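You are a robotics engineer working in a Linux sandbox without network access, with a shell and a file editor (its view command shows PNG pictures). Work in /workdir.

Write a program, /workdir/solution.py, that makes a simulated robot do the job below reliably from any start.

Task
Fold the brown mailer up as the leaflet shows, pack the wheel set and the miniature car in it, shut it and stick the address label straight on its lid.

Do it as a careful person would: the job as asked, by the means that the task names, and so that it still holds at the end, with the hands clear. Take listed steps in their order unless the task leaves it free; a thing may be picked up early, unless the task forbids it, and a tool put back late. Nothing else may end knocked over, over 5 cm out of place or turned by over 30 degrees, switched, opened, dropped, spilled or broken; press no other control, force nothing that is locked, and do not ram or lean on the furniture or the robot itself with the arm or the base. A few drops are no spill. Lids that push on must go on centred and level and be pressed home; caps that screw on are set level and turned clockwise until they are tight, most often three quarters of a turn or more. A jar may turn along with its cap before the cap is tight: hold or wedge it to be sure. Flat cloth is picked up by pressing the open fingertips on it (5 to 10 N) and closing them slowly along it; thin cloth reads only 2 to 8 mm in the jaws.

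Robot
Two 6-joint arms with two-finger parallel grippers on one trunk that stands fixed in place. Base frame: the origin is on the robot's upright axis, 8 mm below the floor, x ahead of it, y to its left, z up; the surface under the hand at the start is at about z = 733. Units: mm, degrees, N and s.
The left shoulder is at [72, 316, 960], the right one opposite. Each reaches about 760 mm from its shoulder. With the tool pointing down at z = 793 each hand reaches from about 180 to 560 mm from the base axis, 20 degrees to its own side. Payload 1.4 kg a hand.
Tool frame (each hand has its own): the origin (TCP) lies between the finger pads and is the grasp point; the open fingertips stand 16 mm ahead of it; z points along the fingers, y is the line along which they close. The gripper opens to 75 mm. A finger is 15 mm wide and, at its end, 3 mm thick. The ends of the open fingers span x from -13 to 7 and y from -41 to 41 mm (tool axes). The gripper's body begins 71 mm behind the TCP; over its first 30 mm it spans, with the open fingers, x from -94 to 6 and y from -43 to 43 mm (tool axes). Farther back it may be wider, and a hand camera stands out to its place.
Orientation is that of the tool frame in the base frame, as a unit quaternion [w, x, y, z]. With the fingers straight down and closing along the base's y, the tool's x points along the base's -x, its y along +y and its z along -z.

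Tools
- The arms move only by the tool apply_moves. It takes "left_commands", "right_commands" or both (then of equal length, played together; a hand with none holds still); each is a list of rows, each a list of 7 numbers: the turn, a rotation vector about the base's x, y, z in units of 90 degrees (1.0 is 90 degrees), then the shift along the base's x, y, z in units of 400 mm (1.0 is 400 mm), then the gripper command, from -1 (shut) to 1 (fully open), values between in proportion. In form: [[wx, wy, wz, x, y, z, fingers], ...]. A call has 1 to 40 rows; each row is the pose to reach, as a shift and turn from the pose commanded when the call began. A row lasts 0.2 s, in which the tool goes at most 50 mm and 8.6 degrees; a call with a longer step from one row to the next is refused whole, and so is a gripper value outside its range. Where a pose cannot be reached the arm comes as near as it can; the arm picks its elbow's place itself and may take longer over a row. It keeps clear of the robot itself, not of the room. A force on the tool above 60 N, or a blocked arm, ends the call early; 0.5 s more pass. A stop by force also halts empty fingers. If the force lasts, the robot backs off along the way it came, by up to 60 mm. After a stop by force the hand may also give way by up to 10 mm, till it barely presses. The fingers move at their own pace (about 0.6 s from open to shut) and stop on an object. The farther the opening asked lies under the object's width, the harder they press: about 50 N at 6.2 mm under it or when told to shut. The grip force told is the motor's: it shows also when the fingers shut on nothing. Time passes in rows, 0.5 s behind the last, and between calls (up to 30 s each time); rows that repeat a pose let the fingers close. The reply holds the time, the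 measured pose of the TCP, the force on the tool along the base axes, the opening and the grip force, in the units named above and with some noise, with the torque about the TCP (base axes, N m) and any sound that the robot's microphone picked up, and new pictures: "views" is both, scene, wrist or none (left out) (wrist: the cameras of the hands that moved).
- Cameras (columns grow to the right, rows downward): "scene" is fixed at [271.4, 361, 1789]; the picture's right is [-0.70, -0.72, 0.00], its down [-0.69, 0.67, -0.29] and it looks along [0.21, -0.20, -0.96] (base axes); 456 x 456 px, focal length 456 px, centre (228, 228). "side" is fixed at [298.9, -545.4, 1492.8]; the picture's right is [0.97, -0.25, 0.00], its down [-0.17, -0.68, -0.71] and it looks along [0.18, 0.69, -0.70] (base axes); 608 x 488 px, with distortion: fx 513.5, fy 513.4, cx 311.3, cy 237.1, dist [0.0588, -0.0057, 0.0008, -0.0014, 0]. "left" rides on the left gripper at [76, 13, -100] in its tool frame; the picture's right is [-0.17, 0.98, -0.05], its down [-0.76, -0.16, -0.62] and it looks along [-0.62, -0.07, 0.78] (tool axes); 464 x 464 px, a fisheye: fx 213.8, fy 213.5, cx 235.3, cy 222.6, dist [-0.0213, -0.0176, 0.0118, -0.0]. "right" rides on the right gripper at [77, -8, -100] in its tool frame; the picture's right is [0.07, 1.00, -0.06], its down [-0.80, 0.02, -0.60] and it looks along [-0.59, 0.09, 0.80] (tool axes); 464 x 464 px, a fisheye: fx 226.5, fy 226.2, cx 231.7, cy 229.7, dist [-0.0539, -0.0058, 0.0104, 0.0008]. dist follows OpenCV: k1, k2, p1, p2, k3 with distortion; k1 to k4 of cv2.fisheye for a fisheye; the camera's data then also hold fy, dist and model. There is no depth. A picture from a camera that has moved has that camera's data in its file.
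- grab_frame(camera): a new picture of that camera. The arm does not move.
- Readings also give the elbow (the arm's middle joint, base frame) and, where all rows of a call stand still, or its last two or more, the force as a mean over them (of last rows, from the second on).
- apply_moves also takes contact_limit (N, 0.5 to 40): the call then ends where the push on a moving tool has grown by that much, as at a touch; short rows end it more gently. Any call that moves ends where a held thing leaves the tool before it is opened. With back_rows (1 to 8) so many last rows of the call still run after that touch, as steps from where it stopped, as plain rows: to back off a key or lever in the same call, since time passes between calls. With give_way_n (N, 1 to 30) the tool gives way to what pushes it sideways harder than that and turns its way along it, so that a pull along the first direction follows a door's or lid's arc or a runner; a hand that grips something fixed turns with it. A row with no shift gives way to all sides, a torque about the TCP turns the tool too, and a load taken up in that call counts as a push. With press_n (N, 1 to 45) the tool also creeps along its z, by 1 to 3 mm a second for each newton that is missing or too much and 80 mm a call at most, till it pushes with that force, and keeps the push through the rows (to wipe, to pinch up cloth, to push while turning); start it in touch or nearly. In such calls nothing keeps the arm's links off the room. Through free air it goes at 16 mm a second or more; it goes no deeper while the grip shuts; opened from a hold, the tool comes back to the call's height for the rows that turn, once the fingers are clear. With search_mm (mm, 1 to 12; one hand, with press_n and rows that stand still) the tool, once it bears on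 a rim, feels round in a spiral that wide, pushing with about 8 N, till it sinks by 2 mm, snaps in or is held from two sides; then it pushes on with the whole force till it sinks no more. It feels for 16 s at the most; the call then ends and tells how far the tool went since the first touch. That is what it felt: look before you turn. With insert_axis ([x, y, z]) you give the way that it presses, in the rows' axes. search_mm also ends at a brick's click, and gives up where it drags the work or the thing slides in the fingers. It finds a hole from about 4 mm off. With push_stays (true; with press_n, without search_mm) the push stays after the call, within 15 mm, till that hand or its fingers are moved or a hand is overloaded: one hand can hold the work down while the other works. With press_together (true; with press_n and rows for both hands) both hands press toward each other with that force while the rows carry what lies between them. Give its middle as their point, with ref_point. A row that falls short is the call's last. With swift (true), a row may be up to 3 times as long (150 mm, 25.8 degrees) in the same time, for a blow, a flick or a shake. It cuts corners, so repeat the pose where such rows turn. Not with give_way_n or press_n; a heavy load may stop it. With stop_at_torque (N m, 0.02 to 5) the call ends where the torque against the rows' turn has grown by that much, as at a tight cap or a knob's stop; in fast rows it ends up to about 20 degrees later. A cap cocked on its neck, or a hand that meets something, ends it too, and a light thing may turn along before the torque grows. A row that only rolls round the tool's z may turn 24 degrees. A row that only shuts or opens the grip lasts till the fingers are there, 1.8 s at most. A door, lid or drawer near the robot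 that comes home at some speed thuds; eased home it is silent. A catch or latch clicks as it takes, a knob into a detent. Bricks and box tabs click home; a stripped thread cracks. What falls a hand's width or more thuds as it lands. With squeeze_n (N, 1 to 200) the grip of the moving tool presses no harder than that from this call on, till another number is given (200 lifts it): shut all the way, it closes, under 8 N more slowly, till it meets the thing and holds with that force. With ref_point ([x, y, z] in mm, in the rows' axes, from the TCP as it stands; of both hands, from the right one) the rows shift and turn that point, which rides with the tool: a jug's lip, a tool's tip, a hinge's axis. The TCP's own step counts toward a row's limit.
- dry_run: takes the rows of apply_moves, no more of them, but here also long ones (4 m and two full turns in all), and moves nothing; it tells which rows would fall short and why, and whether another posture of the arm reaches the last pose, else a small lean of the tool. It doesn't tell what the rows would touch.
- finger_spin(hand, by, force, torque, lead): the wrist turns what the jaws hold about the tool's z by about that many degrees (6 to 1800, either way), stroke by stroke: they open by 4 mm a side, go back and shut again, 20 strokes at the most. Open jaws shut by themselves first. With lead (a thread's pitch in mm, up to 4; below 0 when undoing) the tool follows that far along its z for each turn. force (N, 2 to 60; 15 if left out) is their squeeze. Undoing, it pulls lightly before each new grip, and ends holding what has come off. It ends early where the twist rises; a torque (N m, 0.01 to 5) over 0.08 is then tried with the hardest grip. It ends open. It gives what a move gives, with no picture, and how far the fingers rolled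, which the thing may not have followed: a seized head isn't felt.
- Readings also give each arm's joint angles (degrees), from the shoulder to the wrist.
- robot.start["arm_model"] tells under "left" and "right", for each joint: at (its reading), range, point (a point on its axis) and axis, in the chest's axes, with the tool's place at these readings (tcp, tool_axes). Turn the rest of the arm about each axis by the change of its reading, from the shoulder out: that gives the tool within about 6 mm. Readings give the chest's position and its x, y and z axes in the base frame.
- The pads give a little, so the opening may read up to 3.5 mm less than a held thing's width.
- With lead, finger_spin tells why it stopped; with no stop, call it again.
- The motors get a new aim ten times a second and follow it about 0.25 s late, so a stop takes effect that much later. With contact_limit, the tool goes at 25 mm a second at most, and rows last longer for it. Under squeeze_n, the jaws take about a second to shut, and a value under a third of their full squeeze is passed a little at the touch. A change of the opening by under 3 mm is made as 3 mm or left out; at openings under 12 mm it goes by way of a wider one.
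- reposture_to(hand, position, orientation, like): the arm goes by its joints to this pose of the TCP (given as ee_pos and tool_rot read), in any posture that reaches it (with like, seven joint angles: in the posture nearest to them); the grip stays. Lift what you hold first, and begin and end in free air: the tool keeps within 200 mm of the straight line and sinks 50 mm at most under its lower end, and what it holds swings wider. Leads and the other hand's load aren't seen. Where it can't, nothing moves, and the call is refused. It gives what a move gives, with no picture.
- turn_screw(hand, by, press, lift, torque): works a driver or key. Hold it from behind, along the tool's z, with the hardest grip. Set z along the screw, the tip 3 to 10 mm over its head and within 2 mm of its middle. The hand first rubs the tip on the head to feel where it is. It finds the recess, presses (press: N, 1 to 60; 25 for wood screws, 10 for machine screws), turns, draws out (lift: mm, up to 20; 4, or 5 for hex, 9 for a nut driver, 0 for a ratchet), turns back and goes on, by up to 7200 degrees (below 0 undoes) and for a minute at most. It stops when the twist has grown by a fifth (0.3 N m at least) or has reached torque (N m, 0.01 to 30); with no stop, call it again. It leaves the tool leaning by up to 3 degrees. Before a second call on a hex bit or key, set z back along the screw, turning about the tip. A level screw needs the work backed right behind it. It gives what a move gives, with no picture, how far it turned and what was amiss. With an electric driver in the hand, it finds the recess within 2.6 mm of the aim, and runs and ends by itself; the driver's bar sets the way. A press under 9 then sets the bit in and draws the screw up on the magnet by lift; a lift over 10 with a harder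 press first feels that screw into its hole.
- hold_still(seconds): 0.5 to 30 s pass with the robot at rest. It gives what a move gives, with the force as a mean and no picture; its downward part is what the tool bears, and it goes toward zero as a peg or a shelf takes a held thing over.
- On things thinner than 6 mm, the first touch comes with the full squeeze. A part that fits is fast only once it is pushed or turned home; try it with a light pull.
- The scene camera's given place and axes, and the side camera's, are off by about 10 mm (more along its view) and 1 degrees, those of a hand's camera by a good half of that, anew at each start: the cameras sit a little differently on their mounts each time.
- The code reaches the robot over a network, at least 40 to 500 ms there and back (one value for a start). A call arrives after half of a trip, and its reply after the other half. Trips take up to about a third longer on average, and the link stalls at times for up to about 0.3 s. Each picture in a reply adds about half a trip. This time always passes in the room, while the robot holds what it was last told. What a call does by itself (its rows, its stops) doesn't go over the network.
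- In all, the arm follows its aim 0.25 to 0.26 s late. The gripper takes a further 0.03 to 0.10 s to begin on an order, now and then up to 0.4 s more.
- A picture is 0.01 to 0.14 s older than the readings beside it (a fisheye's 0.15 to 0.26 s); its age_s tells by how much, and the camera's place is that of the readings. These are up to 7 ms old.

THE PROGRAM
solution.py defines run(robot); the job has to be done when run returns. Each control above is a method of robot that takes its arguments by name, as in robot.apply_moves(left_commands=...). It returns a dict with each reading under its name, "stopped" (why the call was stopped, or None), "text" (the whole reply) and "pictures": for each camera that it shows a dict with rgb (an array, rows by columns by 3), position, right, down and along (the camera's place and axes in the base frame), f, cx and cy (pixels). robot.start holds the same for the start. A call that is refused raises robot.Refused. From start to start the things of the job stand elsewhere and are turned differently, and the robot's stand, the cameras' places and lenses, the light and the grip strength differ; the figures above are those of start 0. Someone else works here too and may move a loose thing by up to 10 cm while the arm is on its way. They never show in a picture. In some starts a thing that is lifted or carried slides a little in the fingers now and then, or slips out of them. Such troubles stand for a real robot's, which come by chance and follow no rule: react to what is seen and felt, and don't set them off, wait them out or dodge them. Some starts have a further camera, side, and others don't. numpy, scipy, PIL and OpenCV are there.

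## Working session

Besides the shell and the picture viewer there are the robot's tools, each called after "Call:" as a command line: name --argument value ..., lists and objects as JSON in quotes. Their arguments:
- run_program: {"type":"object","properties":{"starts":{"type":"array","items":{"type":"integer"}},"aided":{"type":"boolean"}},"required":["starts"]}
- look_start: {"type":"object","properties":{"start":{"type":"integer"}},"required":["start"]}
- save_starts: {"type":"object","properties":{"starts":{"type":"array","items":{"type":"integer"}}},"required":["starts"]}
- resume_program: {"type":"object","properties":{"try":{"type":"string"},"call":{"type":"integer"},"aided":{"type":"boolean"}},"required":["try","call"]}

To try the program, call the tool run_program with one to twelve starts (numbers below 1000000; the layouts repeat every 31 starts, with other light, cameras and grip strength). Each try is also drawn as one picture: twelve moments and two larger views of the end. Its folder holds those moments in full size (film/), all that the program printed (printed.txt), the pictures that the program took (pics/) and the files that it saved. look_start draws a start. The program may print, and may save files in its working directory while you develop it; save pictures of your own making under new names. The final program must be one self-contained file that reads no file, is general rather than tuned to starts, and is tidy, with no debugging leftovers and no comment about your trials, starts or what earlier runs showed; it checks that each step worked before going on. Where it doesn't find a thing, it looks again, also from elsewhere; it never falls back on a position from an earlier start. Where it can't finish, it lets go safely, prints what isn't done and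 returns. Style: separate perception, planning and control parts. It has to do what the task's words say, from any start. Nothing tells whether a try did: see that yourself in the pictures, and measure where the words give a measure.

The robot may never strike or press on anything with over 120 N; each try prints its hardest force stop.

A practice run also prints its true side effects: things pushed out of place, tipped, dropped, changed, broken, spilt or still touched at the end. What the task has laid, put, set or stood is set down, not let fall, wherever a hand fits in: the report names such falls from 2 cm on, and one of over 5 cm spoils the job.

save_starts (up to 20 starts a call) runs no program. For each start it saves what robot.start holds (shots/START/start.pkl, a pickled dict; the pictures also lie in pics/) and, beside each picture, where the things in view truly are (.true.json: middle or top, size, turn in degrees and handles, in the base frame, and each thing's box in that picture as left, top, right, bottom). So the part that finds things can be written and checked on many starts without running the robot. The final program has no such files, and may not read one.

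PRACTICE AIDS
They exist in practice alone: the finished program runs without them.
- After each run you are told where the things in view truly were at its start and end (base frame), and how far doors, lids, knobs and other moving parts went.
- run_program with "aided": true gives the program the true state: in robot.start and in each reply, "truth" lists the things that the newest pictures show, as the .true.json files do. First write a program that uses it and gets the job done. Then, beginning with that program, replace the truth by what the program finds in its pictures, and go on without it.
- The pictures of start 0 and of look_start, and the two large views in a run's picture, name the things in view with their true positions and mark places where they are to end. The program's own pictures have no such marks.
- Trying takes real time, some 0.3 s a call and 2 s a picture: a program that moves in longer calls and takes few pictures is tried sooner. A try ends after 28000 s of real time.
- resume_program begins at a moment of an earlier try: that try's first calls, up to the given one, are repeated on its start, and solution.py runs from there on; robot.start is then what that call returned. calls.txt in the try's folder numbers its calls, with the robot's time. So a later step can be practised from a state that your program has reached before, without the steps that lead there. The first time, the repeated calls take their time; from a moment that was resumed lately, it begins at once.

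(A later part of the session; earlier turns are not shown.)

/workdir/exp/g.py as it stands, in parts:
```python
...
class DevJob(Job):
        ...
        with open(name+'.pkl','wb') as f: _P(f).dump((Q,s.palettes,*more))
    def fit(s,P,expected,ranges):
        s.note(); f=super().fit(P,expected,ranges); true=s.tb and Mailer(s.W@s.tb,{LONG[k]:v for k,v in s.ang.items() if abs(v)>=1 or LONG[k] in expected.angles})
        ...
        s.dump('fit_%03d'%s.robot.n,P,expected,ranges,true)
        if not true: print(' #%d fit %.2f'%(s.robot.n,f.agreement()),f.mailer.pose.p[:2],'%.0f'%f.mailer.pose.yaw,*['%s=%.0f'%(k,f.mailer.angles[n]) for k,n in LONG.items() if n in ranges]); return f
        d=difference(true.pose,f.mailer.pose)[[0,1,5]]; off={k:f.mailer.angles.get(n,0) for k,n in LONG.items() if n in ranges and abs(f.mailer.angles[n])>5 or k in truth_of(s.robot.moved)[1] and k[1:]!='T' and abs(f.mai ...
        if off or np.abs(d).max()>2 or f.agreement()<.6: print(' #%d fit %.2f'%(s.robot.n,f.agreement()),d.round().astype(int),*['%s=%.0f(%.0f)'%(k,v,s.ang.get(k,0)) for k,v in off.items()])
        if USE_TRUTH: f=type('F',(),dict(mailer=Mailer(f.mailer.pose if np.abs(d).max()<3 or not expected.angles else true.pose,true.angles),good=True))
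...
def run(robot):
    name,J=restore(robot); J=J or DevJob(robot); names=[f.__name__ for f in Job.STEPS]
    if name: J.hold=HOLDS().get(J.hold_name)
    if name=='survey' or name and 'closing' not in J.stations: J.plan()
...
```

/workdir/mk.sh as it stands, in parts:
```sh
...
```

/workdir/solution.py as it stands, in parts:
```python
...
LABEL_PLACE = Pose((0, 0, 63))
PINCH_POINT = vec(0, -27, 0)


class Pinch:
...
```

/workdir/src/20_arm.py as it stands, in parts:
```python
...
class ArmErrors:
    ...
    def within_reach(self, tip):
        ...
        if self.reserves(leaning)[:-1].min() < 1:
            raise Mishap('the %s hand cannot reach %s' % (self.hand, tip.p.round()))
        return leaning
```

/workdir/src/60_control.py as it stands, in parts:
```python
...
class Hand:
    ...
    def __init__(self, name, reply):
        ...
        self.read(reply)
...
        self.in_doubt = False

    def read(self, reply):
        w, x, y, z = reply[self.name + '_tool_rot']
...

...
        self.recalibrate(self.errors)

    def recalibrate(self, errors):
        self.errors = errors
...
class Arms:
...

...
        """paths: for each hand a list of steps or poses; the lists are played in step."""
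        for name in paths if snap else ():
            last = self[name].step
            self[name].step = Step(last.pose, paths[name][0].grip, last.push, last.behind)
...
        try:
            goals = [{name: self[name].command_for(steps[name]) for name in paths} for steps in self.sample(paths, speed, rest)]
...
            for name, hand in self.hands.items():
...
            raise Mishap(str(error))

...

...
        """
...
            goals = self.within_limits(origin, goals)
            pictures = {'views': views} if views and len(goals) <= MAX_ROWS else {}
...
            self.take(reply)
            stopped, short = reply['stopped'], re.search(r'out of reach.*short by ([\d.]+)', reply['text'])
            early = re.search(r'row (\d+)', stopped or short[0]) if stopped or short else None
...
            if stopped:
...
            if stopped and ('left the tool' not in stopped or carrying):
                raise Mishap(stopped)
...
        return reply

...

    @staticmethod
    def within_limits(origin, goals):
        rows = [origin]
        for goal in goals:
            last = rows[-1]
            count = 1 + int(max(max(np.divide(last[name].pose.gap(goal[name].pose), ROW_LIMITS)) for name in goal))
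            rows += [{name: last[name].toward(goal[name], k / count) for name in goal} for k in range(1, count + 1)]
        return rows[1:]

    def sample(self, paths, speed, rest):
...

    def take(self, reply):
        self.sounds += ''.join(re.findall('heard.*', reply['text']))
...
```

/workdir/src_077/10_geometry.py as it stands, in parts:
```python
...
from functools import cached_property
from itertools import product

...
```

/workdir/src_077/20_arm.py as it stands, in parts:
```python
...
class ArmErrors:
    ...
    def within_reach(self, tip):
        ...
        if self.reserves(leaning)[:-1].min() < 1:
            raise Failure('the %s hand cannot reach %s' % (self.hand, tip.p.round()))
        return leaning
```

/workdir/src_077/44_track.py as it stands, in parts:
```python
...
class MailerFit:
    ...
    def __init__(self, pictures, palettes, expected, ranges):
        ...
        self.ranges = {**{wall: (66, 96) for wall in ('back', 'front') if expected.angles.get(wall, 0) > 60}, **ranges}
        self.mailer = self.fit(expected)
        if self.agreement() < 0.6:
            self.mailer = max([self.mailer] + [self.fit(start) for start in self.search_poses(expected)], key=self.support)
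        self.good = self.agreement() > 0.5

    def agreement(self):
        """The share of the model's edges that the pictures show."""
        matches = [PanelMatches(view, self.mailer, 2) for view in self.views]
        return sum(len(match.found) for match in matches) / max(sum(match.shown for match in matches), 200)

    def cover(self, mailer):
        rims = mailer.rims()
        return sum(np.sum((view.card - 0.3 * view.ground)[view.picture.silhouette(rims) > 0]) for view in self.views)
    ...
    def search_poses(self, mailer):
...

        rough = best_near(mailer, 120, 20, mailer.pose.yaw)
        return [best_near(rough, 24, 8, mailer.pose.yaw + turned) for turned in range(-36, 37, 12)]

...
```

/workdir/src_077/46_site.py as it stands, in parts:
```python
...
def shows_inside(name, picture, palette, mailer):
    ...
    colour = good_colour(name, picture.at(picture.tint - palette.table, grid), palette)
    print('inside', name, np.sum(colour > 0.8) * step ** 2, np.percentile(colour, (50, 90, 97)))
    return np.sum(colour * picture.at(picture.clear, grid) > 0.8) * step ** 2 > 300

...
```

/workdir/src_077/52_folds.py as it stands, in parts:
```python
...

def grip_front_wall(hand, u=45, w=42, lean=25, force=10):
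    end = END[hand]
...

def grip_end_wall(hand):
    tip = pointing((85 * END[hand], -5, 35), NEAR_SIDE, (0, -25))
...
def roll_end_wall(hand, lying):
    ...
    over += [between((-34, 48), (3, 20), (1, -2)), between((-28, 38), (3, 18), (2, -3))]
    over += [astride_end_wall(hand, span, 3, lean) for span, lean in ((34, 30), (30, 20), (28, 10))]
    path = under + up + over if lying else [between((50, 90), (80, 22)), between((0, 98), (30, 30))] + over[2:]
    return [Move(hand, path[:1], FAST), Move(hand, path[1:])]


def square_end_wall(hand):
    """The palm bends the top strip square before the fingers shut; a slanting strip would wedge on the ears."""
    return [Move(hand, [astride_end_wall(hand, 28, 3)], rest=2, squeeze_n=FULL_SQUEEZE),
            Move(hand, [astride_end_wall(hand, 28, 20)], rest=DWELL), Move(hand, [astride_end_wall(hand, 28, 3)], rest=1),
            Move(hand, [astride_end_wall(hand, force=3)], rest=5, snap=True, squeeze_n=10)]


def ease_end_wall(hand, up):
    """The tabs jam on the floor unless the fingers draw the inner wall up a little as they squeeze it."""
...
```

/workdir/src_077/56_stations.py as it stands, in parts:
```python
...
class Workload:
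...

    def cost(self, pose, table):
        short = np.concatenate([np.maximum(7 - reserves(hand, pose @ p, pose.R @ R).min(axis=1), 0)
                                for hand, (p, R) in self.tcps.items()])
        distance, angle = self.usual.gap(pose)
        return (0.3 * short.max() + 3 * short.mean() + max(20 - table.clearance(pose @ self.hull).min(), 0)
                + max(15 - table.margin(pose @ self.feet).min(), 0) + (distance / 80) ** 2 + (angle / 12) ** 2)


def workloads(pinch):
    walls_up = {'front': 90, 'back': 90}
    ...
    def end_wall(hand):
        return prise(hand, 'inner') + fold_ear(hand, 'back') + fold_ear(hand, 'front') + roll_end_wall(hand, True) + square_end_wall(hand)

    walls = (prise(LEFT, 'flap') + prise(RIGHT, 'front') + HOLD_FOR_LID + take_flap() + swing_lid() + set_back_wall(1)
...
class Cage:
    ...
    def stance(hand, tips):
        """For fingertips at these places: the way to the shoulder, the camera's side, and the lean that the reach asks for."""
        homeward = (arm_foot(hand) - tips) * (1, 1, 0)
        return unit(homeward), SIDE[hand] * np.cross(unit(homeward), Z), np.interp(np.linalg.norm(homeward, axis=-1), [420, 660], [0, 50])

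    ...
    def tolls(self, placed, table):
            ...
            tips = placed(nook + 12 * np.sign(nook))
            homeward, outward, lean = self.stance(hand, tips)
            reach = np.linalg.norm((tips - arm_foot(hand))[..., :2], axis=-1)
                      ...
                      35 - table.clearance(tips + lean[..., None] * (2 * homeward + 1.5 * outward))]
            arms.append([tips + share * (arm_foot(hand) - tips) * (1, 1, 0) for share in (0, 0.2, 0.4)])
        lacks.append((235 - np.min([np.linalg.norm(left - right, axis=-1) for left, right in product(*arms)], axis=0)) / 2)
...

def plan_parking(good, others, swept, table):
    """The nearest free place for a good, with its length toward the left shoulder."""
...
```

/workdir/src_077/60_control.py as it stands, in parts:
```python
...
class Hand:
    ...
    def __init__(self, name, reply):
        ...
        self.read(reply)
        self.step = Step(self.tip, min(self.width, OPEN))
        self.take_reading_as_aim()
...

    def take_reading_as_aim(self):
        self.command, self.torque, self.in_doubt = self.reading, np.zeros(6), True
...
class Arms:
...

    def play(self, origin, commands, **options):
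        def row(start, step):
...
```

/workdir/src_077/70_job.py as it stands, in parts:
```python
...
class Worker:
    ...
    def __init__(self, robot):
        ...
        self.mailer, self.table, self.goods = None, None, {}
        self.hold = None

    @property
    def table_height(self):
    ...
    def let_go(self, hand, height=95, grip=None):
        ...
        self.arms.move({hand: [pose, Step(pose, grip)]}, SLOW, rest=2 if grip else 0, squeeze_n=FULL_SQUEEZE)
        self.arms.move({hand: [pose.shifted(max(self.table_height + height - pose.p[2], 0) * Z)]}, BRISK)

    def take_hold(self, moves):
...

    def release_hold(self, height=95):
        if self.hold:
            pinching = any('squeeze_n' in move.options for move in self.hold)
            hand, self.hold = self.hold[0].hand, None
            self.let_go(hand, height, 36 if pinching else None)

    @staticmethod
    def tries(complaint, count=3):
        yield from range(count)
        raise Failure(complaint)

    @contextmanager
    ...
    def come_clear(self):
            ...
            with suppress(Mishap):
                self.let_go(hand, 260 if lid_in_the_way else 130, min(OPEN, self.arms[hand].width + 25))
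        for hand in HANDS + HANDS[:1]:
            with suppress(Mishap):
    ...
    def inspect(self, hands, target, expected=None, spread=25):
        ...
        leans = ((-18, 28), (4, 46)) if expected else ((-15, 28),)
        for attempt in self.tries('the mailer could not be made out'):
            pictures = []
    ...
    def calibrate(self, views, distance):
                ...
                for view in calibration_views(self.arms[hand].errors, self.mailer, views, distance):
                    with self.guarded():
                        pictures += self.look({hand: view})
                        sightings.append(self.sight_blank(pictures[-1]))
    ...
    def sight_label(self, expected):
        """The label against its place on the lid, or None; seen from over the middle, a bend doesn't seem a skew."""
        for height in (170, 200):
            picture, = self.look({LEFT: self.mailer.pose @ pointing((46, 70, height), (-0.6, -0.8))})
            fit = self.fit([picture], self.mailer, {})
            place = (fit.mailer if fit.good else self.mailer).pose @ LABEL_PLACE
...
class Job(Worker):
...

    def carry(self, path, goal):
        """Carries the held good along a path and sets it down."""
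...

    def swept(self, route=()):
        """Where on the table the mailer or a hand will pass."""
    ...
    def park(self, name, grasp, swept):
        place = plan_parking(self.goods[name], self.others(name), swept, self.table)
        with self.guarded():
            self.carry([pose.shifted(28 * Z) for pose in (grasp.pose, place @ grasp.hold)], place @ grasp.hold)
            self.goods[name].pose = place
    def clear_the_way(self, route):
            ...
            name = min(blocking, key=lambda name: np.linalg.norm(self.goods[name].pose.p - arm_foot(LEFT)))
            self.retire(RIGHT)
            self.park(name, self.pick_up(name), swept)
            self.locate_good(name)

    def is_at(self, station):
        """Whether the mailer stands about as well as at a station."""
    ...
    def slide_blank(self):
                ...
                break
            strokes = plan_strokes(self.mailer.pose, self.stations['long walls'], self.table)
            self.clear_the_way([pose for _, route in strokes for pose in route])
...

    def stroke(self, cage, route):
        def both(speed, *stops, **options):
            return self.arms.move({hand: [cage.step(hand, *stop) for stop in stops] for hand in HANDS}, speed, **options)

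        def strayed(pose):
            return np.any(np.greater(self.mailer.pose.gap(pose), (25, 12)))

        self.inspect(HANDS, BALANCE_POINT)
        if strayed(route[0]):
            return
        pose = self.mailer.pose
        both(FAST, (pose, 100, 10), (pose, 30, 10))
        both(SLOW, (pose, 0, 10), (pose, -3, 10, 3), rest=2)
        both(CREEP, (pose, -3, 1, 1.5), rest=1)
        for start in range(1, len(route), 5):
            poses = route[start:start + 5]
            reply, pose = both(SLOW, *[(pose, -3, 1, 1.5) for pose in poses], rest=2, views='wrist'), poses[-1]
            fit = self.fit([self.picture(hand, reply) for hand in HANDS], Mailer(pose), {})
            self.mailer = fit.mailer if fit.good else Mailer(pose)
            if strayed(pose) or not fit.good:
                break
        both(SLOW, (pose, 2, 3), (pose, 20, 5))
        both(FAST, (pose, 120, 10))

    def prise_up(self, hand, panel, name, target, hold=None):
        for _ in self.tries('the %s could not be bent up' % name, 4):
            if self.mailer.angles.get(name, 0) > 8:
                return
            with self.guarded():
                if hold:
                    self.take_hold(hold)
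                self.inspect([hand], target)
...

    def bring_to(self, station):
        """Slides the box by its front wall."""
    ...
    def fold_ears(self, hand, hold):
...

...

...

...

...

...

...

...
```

```bash
cd /workdir && cp -r src src_077 && cat > /tmp/e.py <<'E'
exec(open('/workdir/tools/ed.py').read())
between('60_',"        self.step = Step(self.tip, min(self.width, OPEN))","    def read(","""        self.halt(Step(self.reading, min(self.width, OPEN)))
        self.in_doubt = False

""")
between('60_',"    def take_reading_as_aim","    def recalibrate",'''    def halt(self, command):
        """A path has ended early, at this command; the next one begins where the fingers are."""
        self.command, self.step, self.torque = command.pose, command, np.zeros(6)
        self.recalibrate(self.errors)

''')
between('60_',"    def move(self","    @staticmethod\n    def within_limits",'''    def move(self, paths, speed=BRISK, rest=0, snap=False, **options):
        """paths: for each hand a list of steps or poses; the lists are played in step."""
        for name in paths if snap else ():
            last = self[name].step
            self[name].step = Step(last.pose, paths[name][0].grip, last.push, last.behind)
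        origin = {name: Step(hand.command, hand.step.grip) for name, hand in self.hands.items()}
        try:
            goals = [{name: self[name].command_for(steps[name]) for name in paths} for steps in self.sample(paths, speed, rest)]
            return self.follow(origin, goals, **options)
        except (self.robot.Refused, Mishap) as error:
            for name, hand in self.hands.items():
                hand.halt(origin[name])
            raise Mishap(str(error))

    def follow(self, origin, goals, views=None, carrying=False, **options):
        """Plays commands call by call and keeps `origin` at the last one that the robot took.

        The path goes on after a row that falls a little short, and after card has slipped through the fingers.
        """
        while goals:
            goals = self.within_limits(origin, goals)
            pictures = {'views': views} if views and len(goals) <= MAX_ROWS else {}
            reply = self.robot.apply_moves(**self.rows(origin, goals[:MAX_ROWS]), **options, **pictures)
            self.take(reply)
            stopped, short = reply['stopped'], re.search(r'out of reach.*short by ([\\d.]+)', reply['text'])
            early = re.search(r'row (\\d+)', stopped or short[0]) if stopped or short else None
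            done = min(int(early[1]) if early else MAX_ROWS, len(goals))
            origin.update(goals[done - 1])
            goals = [{**origin, **goal} for goal in goals[done - 1:]] if stopped else goals[done:]
            if stopped:
                origin.update({name: Step(self[name].reading, step.grip) for name, step in origin.items()})
            if stopped and ('left the tool' not in stopped or carrying):
                raise Mishap(stopped)
            if short and float(short[1]) > 25:
                raise Mishap(short[0])
        return reply

    def can_reach(self, name, pose):
        """Whether a hand gets there past the robot's body and the other arm."""
        hand = copy(self[name])
        origin = {name: Step(hand.command, hand.step.grip)}
        with suppress(self.robot.Refused, Mishap):
            return 'short by' not in self.robot.dry_run(**self.rows(origin, [{name: hand.command_for(Step(pose, 0))}]))['text']
        return False

''')
between('60_',"    def play(self","    def take(",'''    @staticmethod
    def rows(origin, commands):
        def row(start, step):
            return np.r_[turn_vector(step.pose.R @ start.R.T) / 90, (step.pose.p - start.p) / 400,
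                         np.clip(2 * step.grip / OPEN - 1, -1, 1)].tolist()

        return {name + '_commands': [row(origin[name].pose, steps[name]) for steps in commands] for name in commands[0]}

''')
sub('20_',"raise Failure('the %s hand cannot reach","raise Mishap('the %s hand cannot reach")
E
python /tmp/e.py; cat tools/mock.py | head -60; grep -n "dry_run" exp/*.py | head; cat > /tmp/a.py <<'E'
exec(open('/workdir/tools/ana.py').read())
C=calls('062'); seen=set()
for n,(name,kw,r) in enumerate(C):
    if name=='dry_run':
        t=re.sub(r'[\d.]+','#',r['text'])
        if t not in seen: seen.add(t); print(n,r['text'][:400])
C=calls('077_start21')
for n,(name,kw,r) in enumerate(C):
    if 'other arm' in r['text']: print(n,{a:(len(b) if 'commands' in a else b) for a,b in kw.items()},[l for l in r['text'].split('\n') if 'other' in l])
seen=set()
for run in ('077_start0','077_start1','077_start2','077_start13','077_start21'):
  for n,(name,kw,r) in enumerate(calls(run)):
    if r.get('stopped'):
        t=re.sub(r'[\d.]+','#',r['stopped'])
        if t not in seen: seen.add(t); print(n,r['stopped'][:300])
E
python /tmp/a.py
```

```text
# usage: mock.py RUN CALL : plays solution.py against a perfect robot from that moment (finds exceptions)
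import sys,os,glob,pickle,re,numpy as np,importlib.util
from scipy.spatial.transform import Rotation as Ro
d=sorted(glob.glob('/workdir/runs/%s*'%sys.argv[1]))[-1]; n=int(sys.argv[2]); f=open(d+'/calls.pkl','rb'); C=[]
while True:
    try: C.append(pickle.load(f))
    except EOFError: break
total=int(re.findall(r'(?m)^\s*(\d+)',open(d+'/calls.txt').read())[-1]); r0=C[n-(total-len(C)+1)][2]
class R:
    class Refused(Exception): pass
    start=r0; s=dict(r0,text='',stopped=None)
    def apply_moves(self,**k):
        s=self.s=dict(self.s)
        for h in ('left','right'):
            if h+'_commands' in k:
                a=np.array(k[h+'_commands']); assert len(a)<=40; a=a[-1]
                s[h+'_ee_pos']=list(s[h+'_ee_pos']+a[3:6]*400); s[h+'_grip_width']=(a[6]+1)*37.5
                s[h+'_tool_rot']=list(np.roll((Ro.from_rotvec(a[:3]*np.pi/2)*Ro.from_quat(np.roll(s[h+'_tool_rot'],-1))).as_quat(),1)); m=len(k[h+'_commands'])
        s['t']+=m*.2+1; return s
    def __getattr__(self,name): return lambda **k: self.s
os.makedirs('/tmp/mock',exist_ok=True); os.chdir('/tmp/mock')
name='solution'
spec=importlib.util.spec_from_file_location(name,'/workdir/solution.py'); m=importlib.util.module_from_spec(spec); keep=sys.modules.get(name); sys.modules[name]=m; spec.loader.exec_module(m); m.run(R())
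t=open('out.txt').read(); print(t[t.index('Traceback'):][-900:] if 'Traceback' in t else 'mock ok',*[l for l in t.split('\n') if l.startswith('LEAN')],sep='; ')
exp/body.py:15:            try: r=robot.dry_run(**{h+'_commands':[row]})['text']
exp/e1.py:12:    r=robot.dry_run(left_commands=[[0,0,0,1,0,0,1]]); print(r)Traceback (most recent call last):
  File "/tmp/a.py", line 2, in <module>
    C=calls('062'); seen=set()
  File "<string>", line 7, in calls
FileNotFoundError: [Errno 2] No such file or directory: '/workdir/runs/062_start4/calls.pkl'
```

```bash
cd /workdir && ls runs/062_start4; sed -n 10,25p exp/body.py; cat > /tmp/a.py <<'E'
exec(open('/workdir/tools/ana.py').read())
seen=set()
for f in glob.glob('runs/062_start4/*.pkl'):
  for o in pickle.load(open(f,'rb')):
    s=[x for x in o if isinstance(x,str)][-1]; t=re.sub(r'[-\d.]+|left|right','#',s)
    if t not in seen and len(seen)<7: seen.add(t); print(repr(s[:330]))
C=calls('077_start21')
for n,(name,kw,r) in enumerate(C):
    if 'other arm' in r['text']: print(n,{a:(len(b) if 'commands' in a else b) for a,b in kw.items()},[l for l in r['text'].split('\n') if 'other' in l])
seen=set()
for run in ('077_start0','077_start1','077_start2','077_start13','077_start21'):
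  for n,(name,kw,r) in enumerate(calls(run)):
    if r.get('stopped'):
        t=re.sub(r'[\d.]+|left h|right h','#',r['stopped'])
        if t not in seen: seen.add(t); print(n,r['stopped'][:300])
E
python /tmp/a.py
```

```text
body.pkl
calls.txt
film
film.png
pics
printed.txt
solution.py
            tip=pointing((rng.uniform(200,420),s*rng.uniform(-120,560),rng.uniform(725,830)),cam,(lean*cos(la),lean*sin(la)))
            tcp=tip@Pose(-TCP_TO_TIP); q=arm_joints(h,tcp.p,tcp.R)
            if joint_margins(q).min()<3: continue
            n+=1
            row=np.r_[turn_vector(tcp.R@o.R.T)/90,(tcp.p-o.p)/400,1].tolist()
            try: r=robot.dry_run(**{h+'_commands':[row]})['text']
            except robot.Refused as e: r='refused '+str(e)
            out.append((h,tip.p,tip.R,r))
        A.move({h:[Step(resting(h,727),0)]},FAST)
    pickle.dump(out,open('body.pkl','wb'))
'every row is in reach'
"left hand would fall short: row 1 (row 1: the arm would meet the robot's body; short by 25.0 mm and 3.0 degrees; no clear posture reaches the last pose from here; it does with the tool turned by [-1.0, -15.0, 0.0] degrees about the base axes)"
"left hand would fall short: row 1 (row 1: the arm would meet the robot's body; short by 154.0 mm and 24.0 degrees; no clear posture reaches the last pose from here)"
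'left hand would fall short: row 1 (row 1: joint 6 at its end (1 is at the shoulder); short by 138.0 mm and 74.0 degrees; no clear posture reaches the last pose from here)'
"left hand would fall short: row 1 (row 1: the arm would meet the robot's body; short by 59.0 mm and 11.0 degrees; another posture of the arm reaches the last pose)"
332 {'left_commands': 16, 'views': 'wrist'} ['left hand out of reach, approached as far as the arm can: row 13 (row 13: the arm would meet the other arm; short by 5.0 mm and 2.0 degrees)']
376 {'left_commands': 16, 'views': 'wrist'} ['left hand out of reach, approached as far as the arm can: row 13 (row 13: the arm would meet the other arm; short by 6.0 mm and 3.0 degrees)']
573 {'left_commands': 15, 'views': 'wrist'} ['left hand out of reach, approached as far as the arm can: row 12 (row 12: the arm would meet the other arm; short by 6.0 mm and 1.0 degrees)']
578 {'right_commands': 1} ['right hand out of reach, approached as far as the arm can: row 1 (row 1: the arm would meet the other arm; short by 10.0 mm and 0.0 degrees)']
58 stopped in row 22 (left hand): the arm was blocked (hand on something outside); the commanded pose is now the measured one
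```

```bash
cd /workdir && cat > /tmp/e.py <<'E'
exec(open('/workdir/tools/ed.py').read())
# stations
between('56_',"    def cost(self","def workloads",'''    def cost(self, pose, table):
        left = np.vstack([reserves(hand, pose @ p, pose.R @ R) for hand, (p, R) in self.tcps.items()])
        short = np.maximum(7 - left.min(axis=1), 0)
        distance, angle = self.usual.gap(pose)
        return (0.3 * short.max() + 3 * short.mean() + 2 * max(1 - left[:, -1].min(), 0) + max(20 - table.clearance(pose @ self.hull).min(), 0)
                + max(15 - table.margin(pose @ self.feet).min(), 0) + (distance / 80) ** 2 + (angle / 12) ** 2)


''')
sub('56_',"""        return prise(hand, 'inner') + fold_ear(hand, 'back') + fold_ear(hand, 'front') + roll_end_wall(hand, True) + square_end_wall(hand)
""","""        return (prise(hand, 'inner') + fold_ear(hand, 'back') + fold_ear(hand, 'front') + roll_end_wall(hand, True)
                + square_end_wall(hand) + press_end_wall(hand, 44))
""")
sub('56_','''        """For fingertips at these places: the way to the shoulder, the camera's side, and the lean that the reach asks for."""
''','''        """For fingertips at these places: the way to the shoulder, the camera's side, and the lean toward the shoulder.

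        The hand leans no more than its reach asks for, since a fingertip that is pushed ahead digs into the table.
        """
''')
sub('56_',"[420, 660], [0, 50])","[480, 680], [-10, 40])")
between('56_',"            homeward, outward, lean = self.stance(hand, tips)","            arms.append",'''            homeward, _, lean = self.stance(hand, tips)
            reach = np.linalg.norm((tips - arm_foot(hand))[..., :2], axis=-1)
            lacks += [(reach - 560) / 20, reach - 640, 240 - reach, 245 - tips[..., 0], 24 - table.margin(tips), 35 - table.clearance(tips)]
            lacks += [15 - table.clearance(tips + (1.2 * lean[..., None] + side) * homeward) for side in (-66, 66)]
''')
# folds
between('52_',"def grip_front_wall","def grip_end_wall",'''def grip_front_wall(hand, u=45, w=36, lean=25, force=10):
    """The hand comes in from the front, leaning out of the way of a flap that overhangs the box."""
    end = END[hand]

    def at(aside, v, up, forward):
        return pointing((end * (u + aside), v, w + up), (end, 0), (end * lean, forward))

    tip = at(0, -HALF_DEPTH, 0, 2)
    return [Move(hand, [Step(at(60, -100, 70, -20), 40), at(5, -62, 48, -22)], FAST), Move(hand, [at(0, -50, 2, -18), tip], BRISK),
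            Move(hand, [Step(tip, 0)], rest=3, squeeze_n=FULL_SQUEEZE), Move(hand, [Step(tip, 0, -force * Z)])]


''')
between('52_',"def square_end_wall","def ease_end_wall",'''def square_end_wall(hand):
    """After a first squeeze the palm bends the top strip square; a slanting strip would wedge on the ears."""
    squeeze, apart = Move(hand, [astride_end_wall(hand, force=3)], rest=5, snap=True, squeeze_n=10), astride_end_wall(hand, 28, 3)
    return [squeeze, Move(hand, [apart], rest=2, squeeze_n=FULL_SQUEEZE), Move(hand, [astride_end_wall(hand, 28, 20)], rest=DWELL),
            Move(hand, [apart], rest=1), squeeze]


''')
E
python /tmp/e.py; ./o.sh 077 > /tmp/077.txt; awk '/start21/,0' /tmp/077.txt | sed -n '/fold_left_ears/,/roll_left_wall/p' | head -50; awk '/start0/,/start1$/' /tmp/077.txt | sed -n '/fold_left_ears/,+16p'
```

```text
[fold_left_ears 234]
#253 heard: click, click
 #257 fit 0.71 [ 0 4 -2] lI=90(99)
[roll_left_wall 257]
[fold_left_ears 221]
#240 left hand out of reach, approached as far as the arm can: row 10 (row 10: the arm would meet the robot's body;
Backing off: a hand could not reach its place
#243 left hand out of reach, approached as far as the arm can: row 1 (row 1: the arm would meet the robot's body; s
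#246 left hand out of reach, approached as far as the arm can: row 1 (row 1: the arm would meet the robot's body; s
#249 left hand out of reach, approached as far as the arm can: row 1 (row 1: the arm would meet the robot's body; s
#250 left hand out of reach, approached as far as the arm can: row 1 (row 1: the arm would meet the robot's body; s
Backing off: a hand could not reach its place
#253 left hand out of reach, approached as far as the arm can: row 1 (row 1: the arm would meet the robot's body; s
#256 left hand out of reach, approached as far as the arm can: row 1 (row 1: the arm would meet the robot's body; s
#259 left hand out of reach, approached as far as the arm can: row 1 (row 1: the arm would meet the robot's body; s
 #260 r[ 45 -15 85] e[-2 0 3] F[-1 1 -1] w0 lT=78 lI=93 F=83 moved[ 3 -8 -4] t1
#263 left hand out of reach, approached as far as the arm can: row 1 (row 1: the arm would meet the robot's body; s
Backing off: a hand could not reach its place
#266 left hand out of reach, approached as far as the arm can: row 1 (row 1: the arm would meet the robot's body; s
#269 left hand out of reach, approached as far as the arm can: row 1 (row 1: the arm would meet the robot's body; s
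#272 left hand out of reach, approached as far as the arm can: row 1 (row 1: the arm would meet the robot's body; s
```

```bash
cd /workdir && python tools/tc.py 077_start21 238 255; python tools/tc.py 077_start21 286 316
```

```text
238  R[ 44 -16  13] F[ 0  0 -1] w0 box [417, 34, 736] -91 t0 B=84 F=86 lid=-1 lbe=98 lfe=101 rbe=-21 rfe=-15
239  R[ 52 -21   0] F[ -3   1 -27] w0 735]
240  L[-196  -60  188] F[ 1 -1  0] w0
241  L[-233  -10   48] F[-1  0 -1] w0 lI=15
242  L[-72  28  57] F[1 1 0] w58 lbe=98 lO=91 lT=27 lI=57
243  L[-75  28  23] F[ 0 -1 -2] w28 [418, lbe=90 lfe=90 lO=90 lT=29 lI=128
244  L[-73  27  21] F[ 2  3 -6] w28 lI=129
245  L[-74  23  16] F[  0   1 -22] w28 lT=32 lI=127
246  L[-74  28  21] F[ 0  1 -6] w28
247  L[-81  29  21] F[ 0  0 -2] w18 lT=41 lI=128
248  L[-83  29  22] F[-2 -1  4] w12 lT=50 lI=125
249  L[-85  29  22] F[ 1 -2  3] w9 lT=58 lI=122
250  L[-84  27  19] F[-1 -1 -8] w9 lT=60 lI=120
251  L[-84  27  17] F[  0   2 -13] w9 lT=68 lI=112
252  L[-84  27  17] F[  0   2 -13] w9
253  L[-84  27  16] F[-1  1 -8] w9 B=87 F=87 lT=81 lI=99
254  L[-84  29  18] F[ 1  3 -1] w9 B=88 F=88
255  L[-68  29  21] F[ 1  1 -2] w40 lT=80
286  R[120 112  75] F[-1  7 -1] w0 box [382, 135, 735] -81 t0 B=87 F=91 lid=-2 lbe=90 lfe=90 lO=90 lT=79 lI=101 rbe=-21 rW=-1
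287  R[107  98  20] F[-1  1  0] w0
288  R[90 16 14] F[-1 -1  1] w0 rbe=90 rfe=-15 rI=15
289  R[48 45 22] F[-1  2 -1] w0 B=88 lid=-2 rbe=172 rW=-1
290  R[92 16 16] F[ 1 -1  0] w0 rbe=100 rfe=-15 rI=15
291  R[92 16 79] F[0 0 2] w0 rW=-1
292  R[ 121 -113   79] F[-1  1  0] w0 B=88 lid=-2
293  R[ 107 -100   17] F[ 0  1 -2] w0 736]
294  R[ 93 -24  14] F[-3  4 -1] w0 [383, rbe=100 rfe=85 rI=15
295  R[ 51 -40  17] F[ 0 -2  0] w0 [382, 735] -82 F=90 rfe=171
296  R[ 91 -17  14] F[ 1 -2  1] w0 rfe=100 rI=15
297  R[ 93 -16  79] F[0 0 1] w0 rW=-1
298  R[143 -81 193] F[ 1 -1  0] w0 B=88 lid=-1
299  R[210 -17 165] F[0 3 0] w0 rW=-1
300  R[185 -71 187] F[ 0 -2  0] w0 rbe=100
301  R[233  -7  46] F[0 3 0] w0 rI=15
302  R[72 29 57] F[-1  2 -2] w58 -81 rbe=100 rfe=100 rO=91 rT=20 rI=63 rW=-1
303  R[75 29 23] F[-1  0 -1] w27 136, 736] B=88 rbe=90 rfe=90 rO=90 rI=137
304  R[74 29 22] F[ 0  2 -2] w27 735] rT=22 rI=136
305  R[78 26 17] F[  0  -1 -23] w27 rT=23 rI=135
306  R[74 29 22] F[-2  2 -6] w27
307  R[79 31 22] F[ 1 -1 -3] w21 rT=31 rI=132
308  R[81 31 23] F[ 0  0 -1] w18 rT=38 rI=130
309  R[83 32 22] F[-2  1  1] w11 736] -82 rT=50 rI=126
310  R[85 31 23] F[ 2 -2  2] w8 735] rT=57 rI=122
311  R[85 30 20] F[  1   1 -10] w9 rT=59 rI=120
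312  R[86 30 18] F[  0   0 -13] w9 rT=70 rI=110
313  R[86 30 18] F[  0   0 -13] w9
314  R[86 31 17] F[ -1   3 -13] w9 B=89 rT=81 rI=99
315  R[85 32 19] F[ 2  1 -2] w9
316  R[69 29 23] F[-1  0  0] w40 rT=80
```

```bash
cd /workdir && python tools/tc.py 077_start16 218 232 | cut -c1-90; python tools/tc.py 077_start16 262 289 | cut -c1-90;  python tools/tc.py 077_start0 229 241 | cut -c1-90
```

```text
218  R[ 49 -24  -3] F[ -2   1 -25] w0 box [444, 76, 727] -90 t0 B=86 F=84 lid=-1 lbe=97 lf
219  L[-197  -59  186] F[0 0 0] w0
220  L[-232   -8   45] F[-1  3 -1] w0 lI=16
221  L[-74  30  57] F[ 1  3 -4] w58 -91 lbe=98 lO=91 lT=19 lI=62
222  L[-75  31  23] F[-1 -1  0] w27 lbe=90 lfe=90 lO=90 lT=23 lI=133
223  L[-74  30  21] F[ 1  0 -2] w26 lT=26 lI=132
224  L[-74  25  14] F[  0  -2 -19] w26 lT=28 lI=131
225  L[-75  30  20] F[ 0  1 -5] w26
226  L[-84  30  19] F[-1 -1 -1] w9 lT=59 lI=120
227  L[-85  29  17] F[-1  0 -6] w9 lT=60
228  L[-84  29  16] F[-1 -1 -9] w9 lT=65 lI=115
229  L[-84  29  16] F[ -1  -1 -10] w9
230  L[-84  29  15] F[-1 -2 -8] w9 77, B=87 F=87 lT=81 lI=100
231  L[-85  31  18] F[-1 -2  3] w9 -90 B=88 F=88
232  L[-69  30  20] F[0 1 2] w40 lT=79
262  R[ 93 -23  14] F[-2  2 -1] w0 box [445, 79, 727] -90 t0 F=89 lbe=90 lfe=90 lO=90 lT=7
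263  R[ 52 -39  18] F[-1 -3 -1] w0 rfe=159
264  R[ 93 -19  15] F[ 0 -2  1] w0 rfe=93 rI=16
265  R[ 91 -18  80] F[ 1 -1  1] w0 rW=-1
266  R[156 -70 190] F[ 0 -1  1] w0 B=89 lid=-2
267  R[210   7 166] F[ 1  1 -1] w0
268  R[195 -57 186] F[ 0 -1  0] w0 rbe=101
269  R[233  -8  46] F[1 0 0] w0 rI=16
270  R[74 28 58] F[0 0 0] w59 81, rbe=101 rfe=93 rO=90 rT=17 rI=63 rW=-1
271  R[76 28 23] F[-1  1 -3] w28 B=89 rbe=90 rfe=90 rT=18 rI=137
272  R[75 28 21] F[-2  1 -3] w28 rT=21 rI=136
273  R[78 23 14] F[  0  -1 -21] w28 rT=22
274  R[75 28 21] F[-2  1 -2] w28
275  R[86 29 19] F[ 2 -3 -1] w9 rT=58 rI=121
276  R[86 28 18] F[ 0  0 -8] w9 rT=59 rI=120
277  R[86 28 17] F[  1   1 -11] w9 rT=61 rI=119
278  R[86 28 17] F[  0   1 -10] w9
279  R[86 28 17] F[  0   1 -10] w9 rT=66 rI=114
280  R[76 25 18] F[-2  2 -5] w28 80, rbe=89 rfe=89 rO=89 rT=51 rI=109
281  R[78 22 12] F[  2   0 -20] w28 rO=88 rT=74 rI=87
282  R[76 27 17] F[-1  2 -5] w28
283  R[86 27 18] F[ 1  0 -3] w9 rbe=90 rfe=90 rO=90 rT=68 rI=112
284  R[86 26 16] F[ 2 -1 -7] w9 lI=102
285  R[86 26 15] F[  1   0 -12] w9 rT=72 rI=108
286  R[86 26 15] F[  1   0 -12] w9
287  R[86 26 14] F[  1   0 -10] w9 rT=84 rI=96
288  R[86 28 17] F[ 1 -1  3] w9
289  R[69 28 22] F[-1  1  0] w40 rT=83
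229  L[-73  28  55] F[ 2  1 -2] w58 box [406, 113, 734] -90 t0 B=83 F=86 lbe=97 lfe=102 lO
230  L[-75  32  24] F[ 1  1 -3] w27 lbe=90 lfe=91 lO=90 lT=24 lI=132
231  L[-75  32  22] F[-1  1 -2] w27 lT=26 lI=131
232  L[-76  27  17] F[ -1   1 -19] w27 lT=28 lI=130
233  L[-75  32  21] F[ 0  1 -5] w27
234  L[-81  32  21] F[-1  0 -1] w19 lfe=90 lT=39 lI=128
235  L[-83  32  22] F[-1 -3  0] w12 lT=50 lI=125
236  L[-85  32  22] F[-2 -3  3] w8 lT=57 lI=122
237  L[-85  31  19] F[ -1   2 -11] w8 lT=58 lI=121
238  L[-85  31  19] F[  0   4 -12] w9 lT=60 lI=120
239  L[-85  31  19] F[  0   3 -12] w9
240  L[-88  22  10] F[ -2   2 -25] w9
241  L[-88  22   9] F[ -1   2 -28] w9 R[ 50 -27  -3] F[ -3   0 -24] w0
```

```bash
cd /workdir && cat > /tmp/e.py <<'E'
exec(open('/workdir/tools/ed.py').read())
between('52_',"def square_end_wall","def ease_end_wall",'''def square_end_wall(hand):
    """The palm bends the top strip square; a slanting strip wedges on the ears."""
    apart = astride_end_wall(hand, 28, 3)
    return [Move(hand, [apart], rest=2, squeeze_n=FULL_SQUEEZE), Move(hand, [astride_end_wall(hand, 28, 20)], rest=DWELL),
            Move(hand, [apart], rest=1)]


def squeeze_end_wall(hand):
    return [Move(hand, [astride_end_wall(hand, force=3)], rest=5, snap=True, squeeze_n=10)]


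''')
sub('52_',"((34, 30), (30, 20), (28, 10))]","((34, 30), (30, 20), (28, 10), (28, 0))]")
sub('52_',"Move(hand, path[1:])]","Move(hand, path[1:], rest=2)]")
between('70_',"    def press_tabs_home","    def pack(",'''    def press_tabs_home(self, hand):
        for attempt, forces in enumerate(((30, 44), (36, 50), (50,))):
            self.play((square_end_wall(hand) if attempt else []) + squeeze_end_wall(hand))
            if self.arms[hand].width < 2 * CARD:
                return
            for up in range(2, 15, 2):
                if self.arms[hand].width > 10.2:
                    self.play(ease_end_wall(hand, up))
            for force in forces:
                self.play(press_end_wall(hand, force))
                if 'click' in self.arms.sounds:
                    return

''')
between('70_',"    def release_hold","    @staticmethod\n    def tries",'''    def release_hold(self, height=95):
        """A hand that presses rises to that height; one that grips opens and leaves the way it came."""
        hold, self.hold = self.hold, None
        if hold and any('squeeze_n' in move.options for move in hold):
            way_in = hold[0].steps + hold[1].steps
            self.let_go(hold[0].hand, 0, way_in[0].grip)
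            self.play([Move(hold[0].hand, way_in[::-1], BRISK)])
        elif hold:
            self.let_go(hold[0].hand, height)

''')
sub('70_',"""        self.arms.move({hand: [pose.shifted(max(self.table_height + height - pose.p[2], 0) * Z)]}, BRISK)
""","""        if pose.p[2] < self.table_height + height:
            self.arms.move({hand: [Pose((*pose.p[:2], self.table_height + height), pose.R)]}, BRISK)
""")
sub('70_',"        self.hold = None\n\n    @property","        self.hold, self.pinch = None, None\n\n    @property")
sub('70_',"""                self.let_go(hand, 260 if lid_in_the_way else 130, min(OPEN, self.arms[hand].width + 25))
""","""                has_label = hand == RIGHT and self.pinch
                self.let_go(hand, 260 if lid_in_the_way else 130, None if has_label else min(OPEN, self.arms[hand].width + 25))
""")
between('70_',"        for attempt in self.tries('the mailer could not be made out'):","    def fit(",'''        guess, fits = self.mailer.folded(expected), []
        for attempt in self.tries('the mailer could not be made out', 4):
            pictures = []
            for ahead, aside in leans:
                pictures += self.look({hand: viewing(self.arms[hand].errors, guess.pose @ target, 210 + 20 * attempt, -X,
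                                                     (ahead - 6 * attempt, (aside - 4 * attempt) * SIDE[hand])) for hand in hands})
            fits.append(self.fit(pictures, guess, ranges))
            best = max(fits, key=lambda fit: fit.agreement)
            if best.agreement > max(0.62 - 0.06 * attempt, 0.5):
                self.mailer = best.mailer
                return self.mailer.angles
            guess = Mailer(best.mailer.pose, guess.angles)

''')
between('44_',"        self.mailer = self.fit(expected)","    def cover(",'''        self.mailer = self.fit(expected)
        if self.share_shown(self.mailer) < 0.62:
            self.mailer = max([self.mailer] + [self.fit(start) for start in self.search_poses(expected)], key=self.support)
        self.agreement = self.share_shown(self.mailer)
        self.good = self.agreement > 0.5

    def share_shown(self, mailer):
        """The share of the model's edges that the pictures show."""
        matches = [PanelMatches(view, mailer, 2) for view in self.views]
        return sum(len(match.found) for match in matches) / max(sum(match.shown for match in matches), 200)

''')
sub('44_',"        rough = best_near(mailer, 120, 20, mailer.pose.yaw)\n","        rough = best_near(best_near(mailer, 280, 40, mailer.pose.yaw), 40, 20, mailer.pose.yaw)\n")
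between('70_',"    def is_at(","            strokes = plan_strokes",'''    def is_at(self, station, lenience):
        """Whether the mailer stands about as well as at a station."""
        load, goal = self.loads[station], self.stations[station]
        goal.p[2] = self.table_height
        return (np.all(self.mailer.pose.gap(goal) < vec(15, 4) * lenience)
                or load.cost(self.mailer.pose, self.table) < load.cost(goal, self.table) + 2 * lenience)

    def slide_blank(self):
        lenience = 1.0
        for _ in self.tries('the flat mailer could not be slid into place', 12):
            if self.is_at('long walls', lenience):
                break
            lenience += 0.5 * self.is_at('long walls', 3)
''')
between('70_',"    def stroke(","    def prise_up(",'''    def stroke(self, cage, route):
        """The fingertips feel for the table and then barely press on it, so that they slide freely."""
        def both(speed, *stops, **options):
            paths = {hand: [cage.step(hand, pose, felt[hand] + w, *more) for pose, w, *more in stops] for hand in HANDS}
            return self.arms.move(paths, speed, **options)

        def feel():
            return {hand: np.clip(self.arms[hand].tip.p[2] - self.table_height, -8, 6) for hand in HANDS}

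        def strayed(pose):
            return np.any(self.mailer.pose.gap(pose) > vec(25, 12))

        self.inspect(HANDS, BALANCE_POINT)
        if strayed(route[0]):
            return
        pose, felt = self.mailer.pose, dict.fromkeys(HANDS, 0.0)
        both(FAST, (pose, 100, 10), (pose, 30, 10))
        both(SLOW, (pose, 0, 10), (pose, -4, 10, 3), rest=2)
        felt = feel()
        both(CREEP, (pose, -4, 10), (pose, -4, 0), rest=1)
        for start in range(1, len(route), 5):
            poses, felt = route[start:start + 5], feel()
            reply, pose = both(SLOW, *[(pose, -4, 0) for pose in poses], rest=2, views='wrist'), poses[-1]
            fit = self.fit([self.picture(hand, reply) for hand in HANDS], Mailer(pose), {})
            self.mailer = fit.mailer if fit.good else Mailer(pose)
            if strayed(pose) or not fit.good:
                break
        both(SLOW, (pose, 2, 3), (pose, 20, 5))
        both(FAST, (pose, 120, 10))

''')
between('70_',"    def bring_to(","            with self.guarded():\n                self.release_hold()",'''    def bring_to(self, station, lenience=1.0):
        """Slides the box by its front wall; tells whether that was needed."""
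        goal = self.stations[station]
        for attempt in self.tries('the mailer could not be moved into place', 5):
            if self.is_at(station, lenience + attempt / 3):
                return attempt > 0
''')
sub('exp/g.py','f.agreement()','f.agreement',0)
E
python /tmp/e.py
```

```text
(no output)
```

```bash
cd /workdir && cat > /tmp/e.py <<'E'
exec(open('/workdir/tools/ed.py').read())
between('56_',"def plan_parking","",'''def plan_parking(arm, good, grasp, others, swept, table):
    """The nearest free place where a good can be set down and taken up again, with its length toward the left shoulder."""
    spots = level_grid(level_pose(450, 300, table.pose.p[2], 0), 250, 450, 20).reshape(-1, 3)
    reach = np.linalg.norm((spots - arm_foot(LEFT))[:, :2], axis=1)
    room = np.min([swept.query(spots[:, :2])[0] - 65, table.margin(spots) - 55, table.clearance(spots) - 70, 610 - reach, reach - 290]
                  + [other.distance(spots) - 80 for other in others], axis=0)
    order = np.argsort(0.03 * np.linalg.norm(spots - good.pose.p, axis=1) - np.minimum(room, 15))
    places = (level_pose(*spot, bearing(arm_foot(LEFT) - spot)) for spot in spots[order])
    holds = grasp.hold, Grasp(good, 0, PACKING_LEAN).hold
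    return next(place for place in places if min(arm.reserves(place @ hold).min() for hold in holds) > JOINT_RESERVE + 2)
''')
sub('54_',"PINCH_POINT = vec(0, -27, 0)\n","""PINCH_POINT = vec(0, -27, 0)
LABEL_VIEWS = [pointing((-76 * cos(side), 9 - 76 * sin(side), w), (cos(side), sin(side))) for w in (170, 200, 235) for side in (-90, -127, -50)]
""")
sub('10_',"import product","import islice, product")
sub('70_',"""        for height in (170, 200):
            picture, = self.look({LEFT: self.mailer.pose @ pointing((46, 70, height), (-0.6, -0.8))})
""","""        for view in islice((view for view in LABEL_VIEWS if self.arms.can_reach(LEFT, self.mailer.pose @ view)), 3):
            picture, = self.look({LEFT: self.mailer.pose @ view})
""")
between('70_',"    def carry(","    def swept(",'''    def carry(self, grasp, path, goal):
        """Carries the held good along a path and sets it down; where the way is barred, it is put back."""
        try:
            self.arms.move({LEFT: path}, BRISK, carrying=True)
        except Mishap:
            goal = grasp.pose
            aloft = [Pose((*pose.p[:2], self.table_height + 95), pose.R) for pose in (self.arms[LEFT].tip, goal)]
            self.arms.move({LEFT: aloft + [goal.shifted(20 * Z)]}, BRISK, carrying=True)
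        if self.arms[LEFT].width < 10:
            raise Mishap('the hand is empty')
        self.play(set_good_down(goal, self.arms[LEFT].width), Pose())

''')
sub('70_',"plan_parking(self.goods[name], self.others(name), swept, self.table)","plan_parking(self.arms[LEFT].errors, self.goods[name], grasp, self.others(name), swept, self.table)")
sub('70_',"self.carry([pose.shifted(28","self.carry(grasp, [pose.shifted(28")
sub('70_',"self.carry([box @","self.carry(grasp, [box @")
sub('70_',"""        self.release_hold()
        self.retire(RIGHT)
        for _ in self.tries('the goods could not be packed', 8):
            self.inspect([LEFT], (-20, 0, 20))
            self.bring_to('packing')
""","""        self.release_hold()
        self.bring_to('packing')
        self.retire(RIGHT)
        for _ in self.tries('the goods could not be packed', 8):
            self.inspect([LEFT], (-20, 0, 20))
            if self.bring_to('packing', 3):
                self.retire(RIGHT)
""")
sub('70_',"""                return
            self.bring_to('packing')
            with self.guarded():
                self.play([beside_end(hand)])
""","""                return
            self.bring_to('packing', 3)
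            with self.guarded():
                self.play([beside_end(hand), beside_end(OTHER[hand])])
""")
sub('70_',"""                self.retire(RIGHT)
                self.take_hold(GRIP_FOR_TURNING)
""","""                self.retire(RIGHT)
                if self.mailer.angles.get('flap', 0) > 30:
                    self.play([beside_end(LEFT)])
                self.take_hold(GRIP_FOR_TURNING)
""")
sub('70_',"""            if not loose:
                return
""","""            if not loose:
                return
            self.bring_to(hand, 3)
""")
sub('70_',"""            self.arms.sounds = ''
""","""            self.bring_to(hand, 3)
            self.arms.sounds = ''
""")
between('70_',"    def stick_label","        self.let_go(LEFT)\n        self.retire(RIGHT)",'''    def stick_label(self):
        """Holds the label square over the lid, lays it down and pins its far end."""
        for _ in self.tries('the label could not be taken from the feeder'):
            if not self.pinch:
                self.peel_label()
            self.inspect([LEFT], (0, 0, 40))
            place = self.mailer.pose @ LABEL_PLACE
            if self.square_label(place):
                return self.play(self.pinch.lay() + PIN_LABEL, place)
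            self.pinch = None

    def peel_label(self):
        self.retire(LEFT)
        label = self.locate_label()
        pinch = plan_pinch(self.arms[RIGHT].errors, label, [self.mailer.pose @ LABEL_PLACE])
        self.play(pinch.peel(), label)
        self.pinch = pinch

    def square_label(self, place):
        """Tells whether the label is in the fingers."""
        for attempt in range(4):
            self.play(self.pinch.show(), place)
            seen = self.sight_label(self.pinch.shown)
            if not seen:
                return attempt > 0
            if self.pinch.correct(seen) < 1:
                break
        return True

    def smooth_label(self):
        place, pinch, self.pinch = self.mailer.pose @ LABEL_PLACE, self.pinch, None
        self.play(pinch.leave() if pinch else [], place)
''')
sub('exp/g.py',"k[1:]!='T' and","k[1:] not in 'TI' and")
sub('exp/g.py',"if n in ranges and abs(f.mailer.angles[n])>5 or k in","if n in ranges and abs(f.mailer.angles[n])>5 and abs(f.mailer.angles[n]-s.ang.get(k,0))>4 or k in")
sub('exp/g.py',"if off or np.abs(d).max()>2 or","if off or np.abs(d).max()>4 or")
sub('exp/g.py',"    if name: J.hold=","    if name: J.pinch=getattr(J,'pinch',None); J.hold=")
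sub('dev.py',"            if extra: print","            if extra and name!='dry_run' and not (extra[0][:30]==s.said and s.n<s.when+4): print")
sub('dev.py',"            return r\n        return call","            if extra: s.said,s.when=extra[0][:30],s.n\n            return r\n        return call")
sub('dev.py',"s._r=robot;","s._r=robot; s.said=''; s.when=0;")
sub('dev.py',"'; '.join(extra)[:110]","re.sub(r', approached as far as the arm can: row \\d+|the arm would |; the commanded pose.*','','; '.join(extra))[:120]")
sub('46_',"    print('inside', name, np.sum(colour > 0.8) * step ** 2, np.percentile(colour, (50, 90, 97)))\n","")
E
python /tmp/e.py; ./mk.sh exp/g.py; (python tools/plan.py 0 1 2 4 7 13 > /tmp/p1.txt 2>&1 &  python tools/plan.py 15 16 18 19 21 26 > /tmp/p2.txt 2>&1; wait); cat /tmp/p1.txt /tmp/p2.txt
```

```text
0 (1, 0, 32) 3 3 12 6 3 | [(17, 53), (4, 115)] room 39 res 7 mar 15 clr 38 3s
1 (1, 0, 32) 31 0 5 2 3 | [(12, 53), (11, 53)] room 48 res 5 mar 23 clr 46 2s
2 (-1, -20, 32) 3 1 14 5 6 | [(15, 53), (9, 115)] room 32 res 7 mar 32 clr 47 2s
4 (1, 0, 32) 1 0 0 0 2 | [(13, 53)] room -1 res 10 mar 67 clr 48 2s
7 (1, 0, 32) 1 0 0 0 2 | [(14, 210)] room 17 res 12 mar 12 clr 62 2s
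13 (1, 0, 32) 29 3 18 8 5 | [(17, 210), (7, 210)] room 22 res 5 mar 8 clr 3 2s
15 (1, 0, 32) 15 3 14 7 3 | [(11, 210)] room 70 res 8 mar 19 clr 51 3s
16 (-1, -20, 32) 1 0 1 0 5 | [(10, 53), (12, 53)] room 8 res 8 mar 18 clr 26 2s
18 (1, 0, 32) 1 1 3 2 3 | [(17, 210)] room 64 res 10 mar 2 clr 61 2s
19 (1, 10, 32) 1 0 0 0 2 | [(15, 53)] room 8 res 8 mar 67 clr 31 2s
21 (1, 0, 32) 2 0 3 1 3 | [(13, 53), (9, 53)] room -51 res 2 mar 76 clr 37 2s
26 (1, 0, 32) 4 1 3 2 2 | [(12, 53), (14, 210), (5, 210)] room 54 res 5 mar 28 clr 33 2s
```

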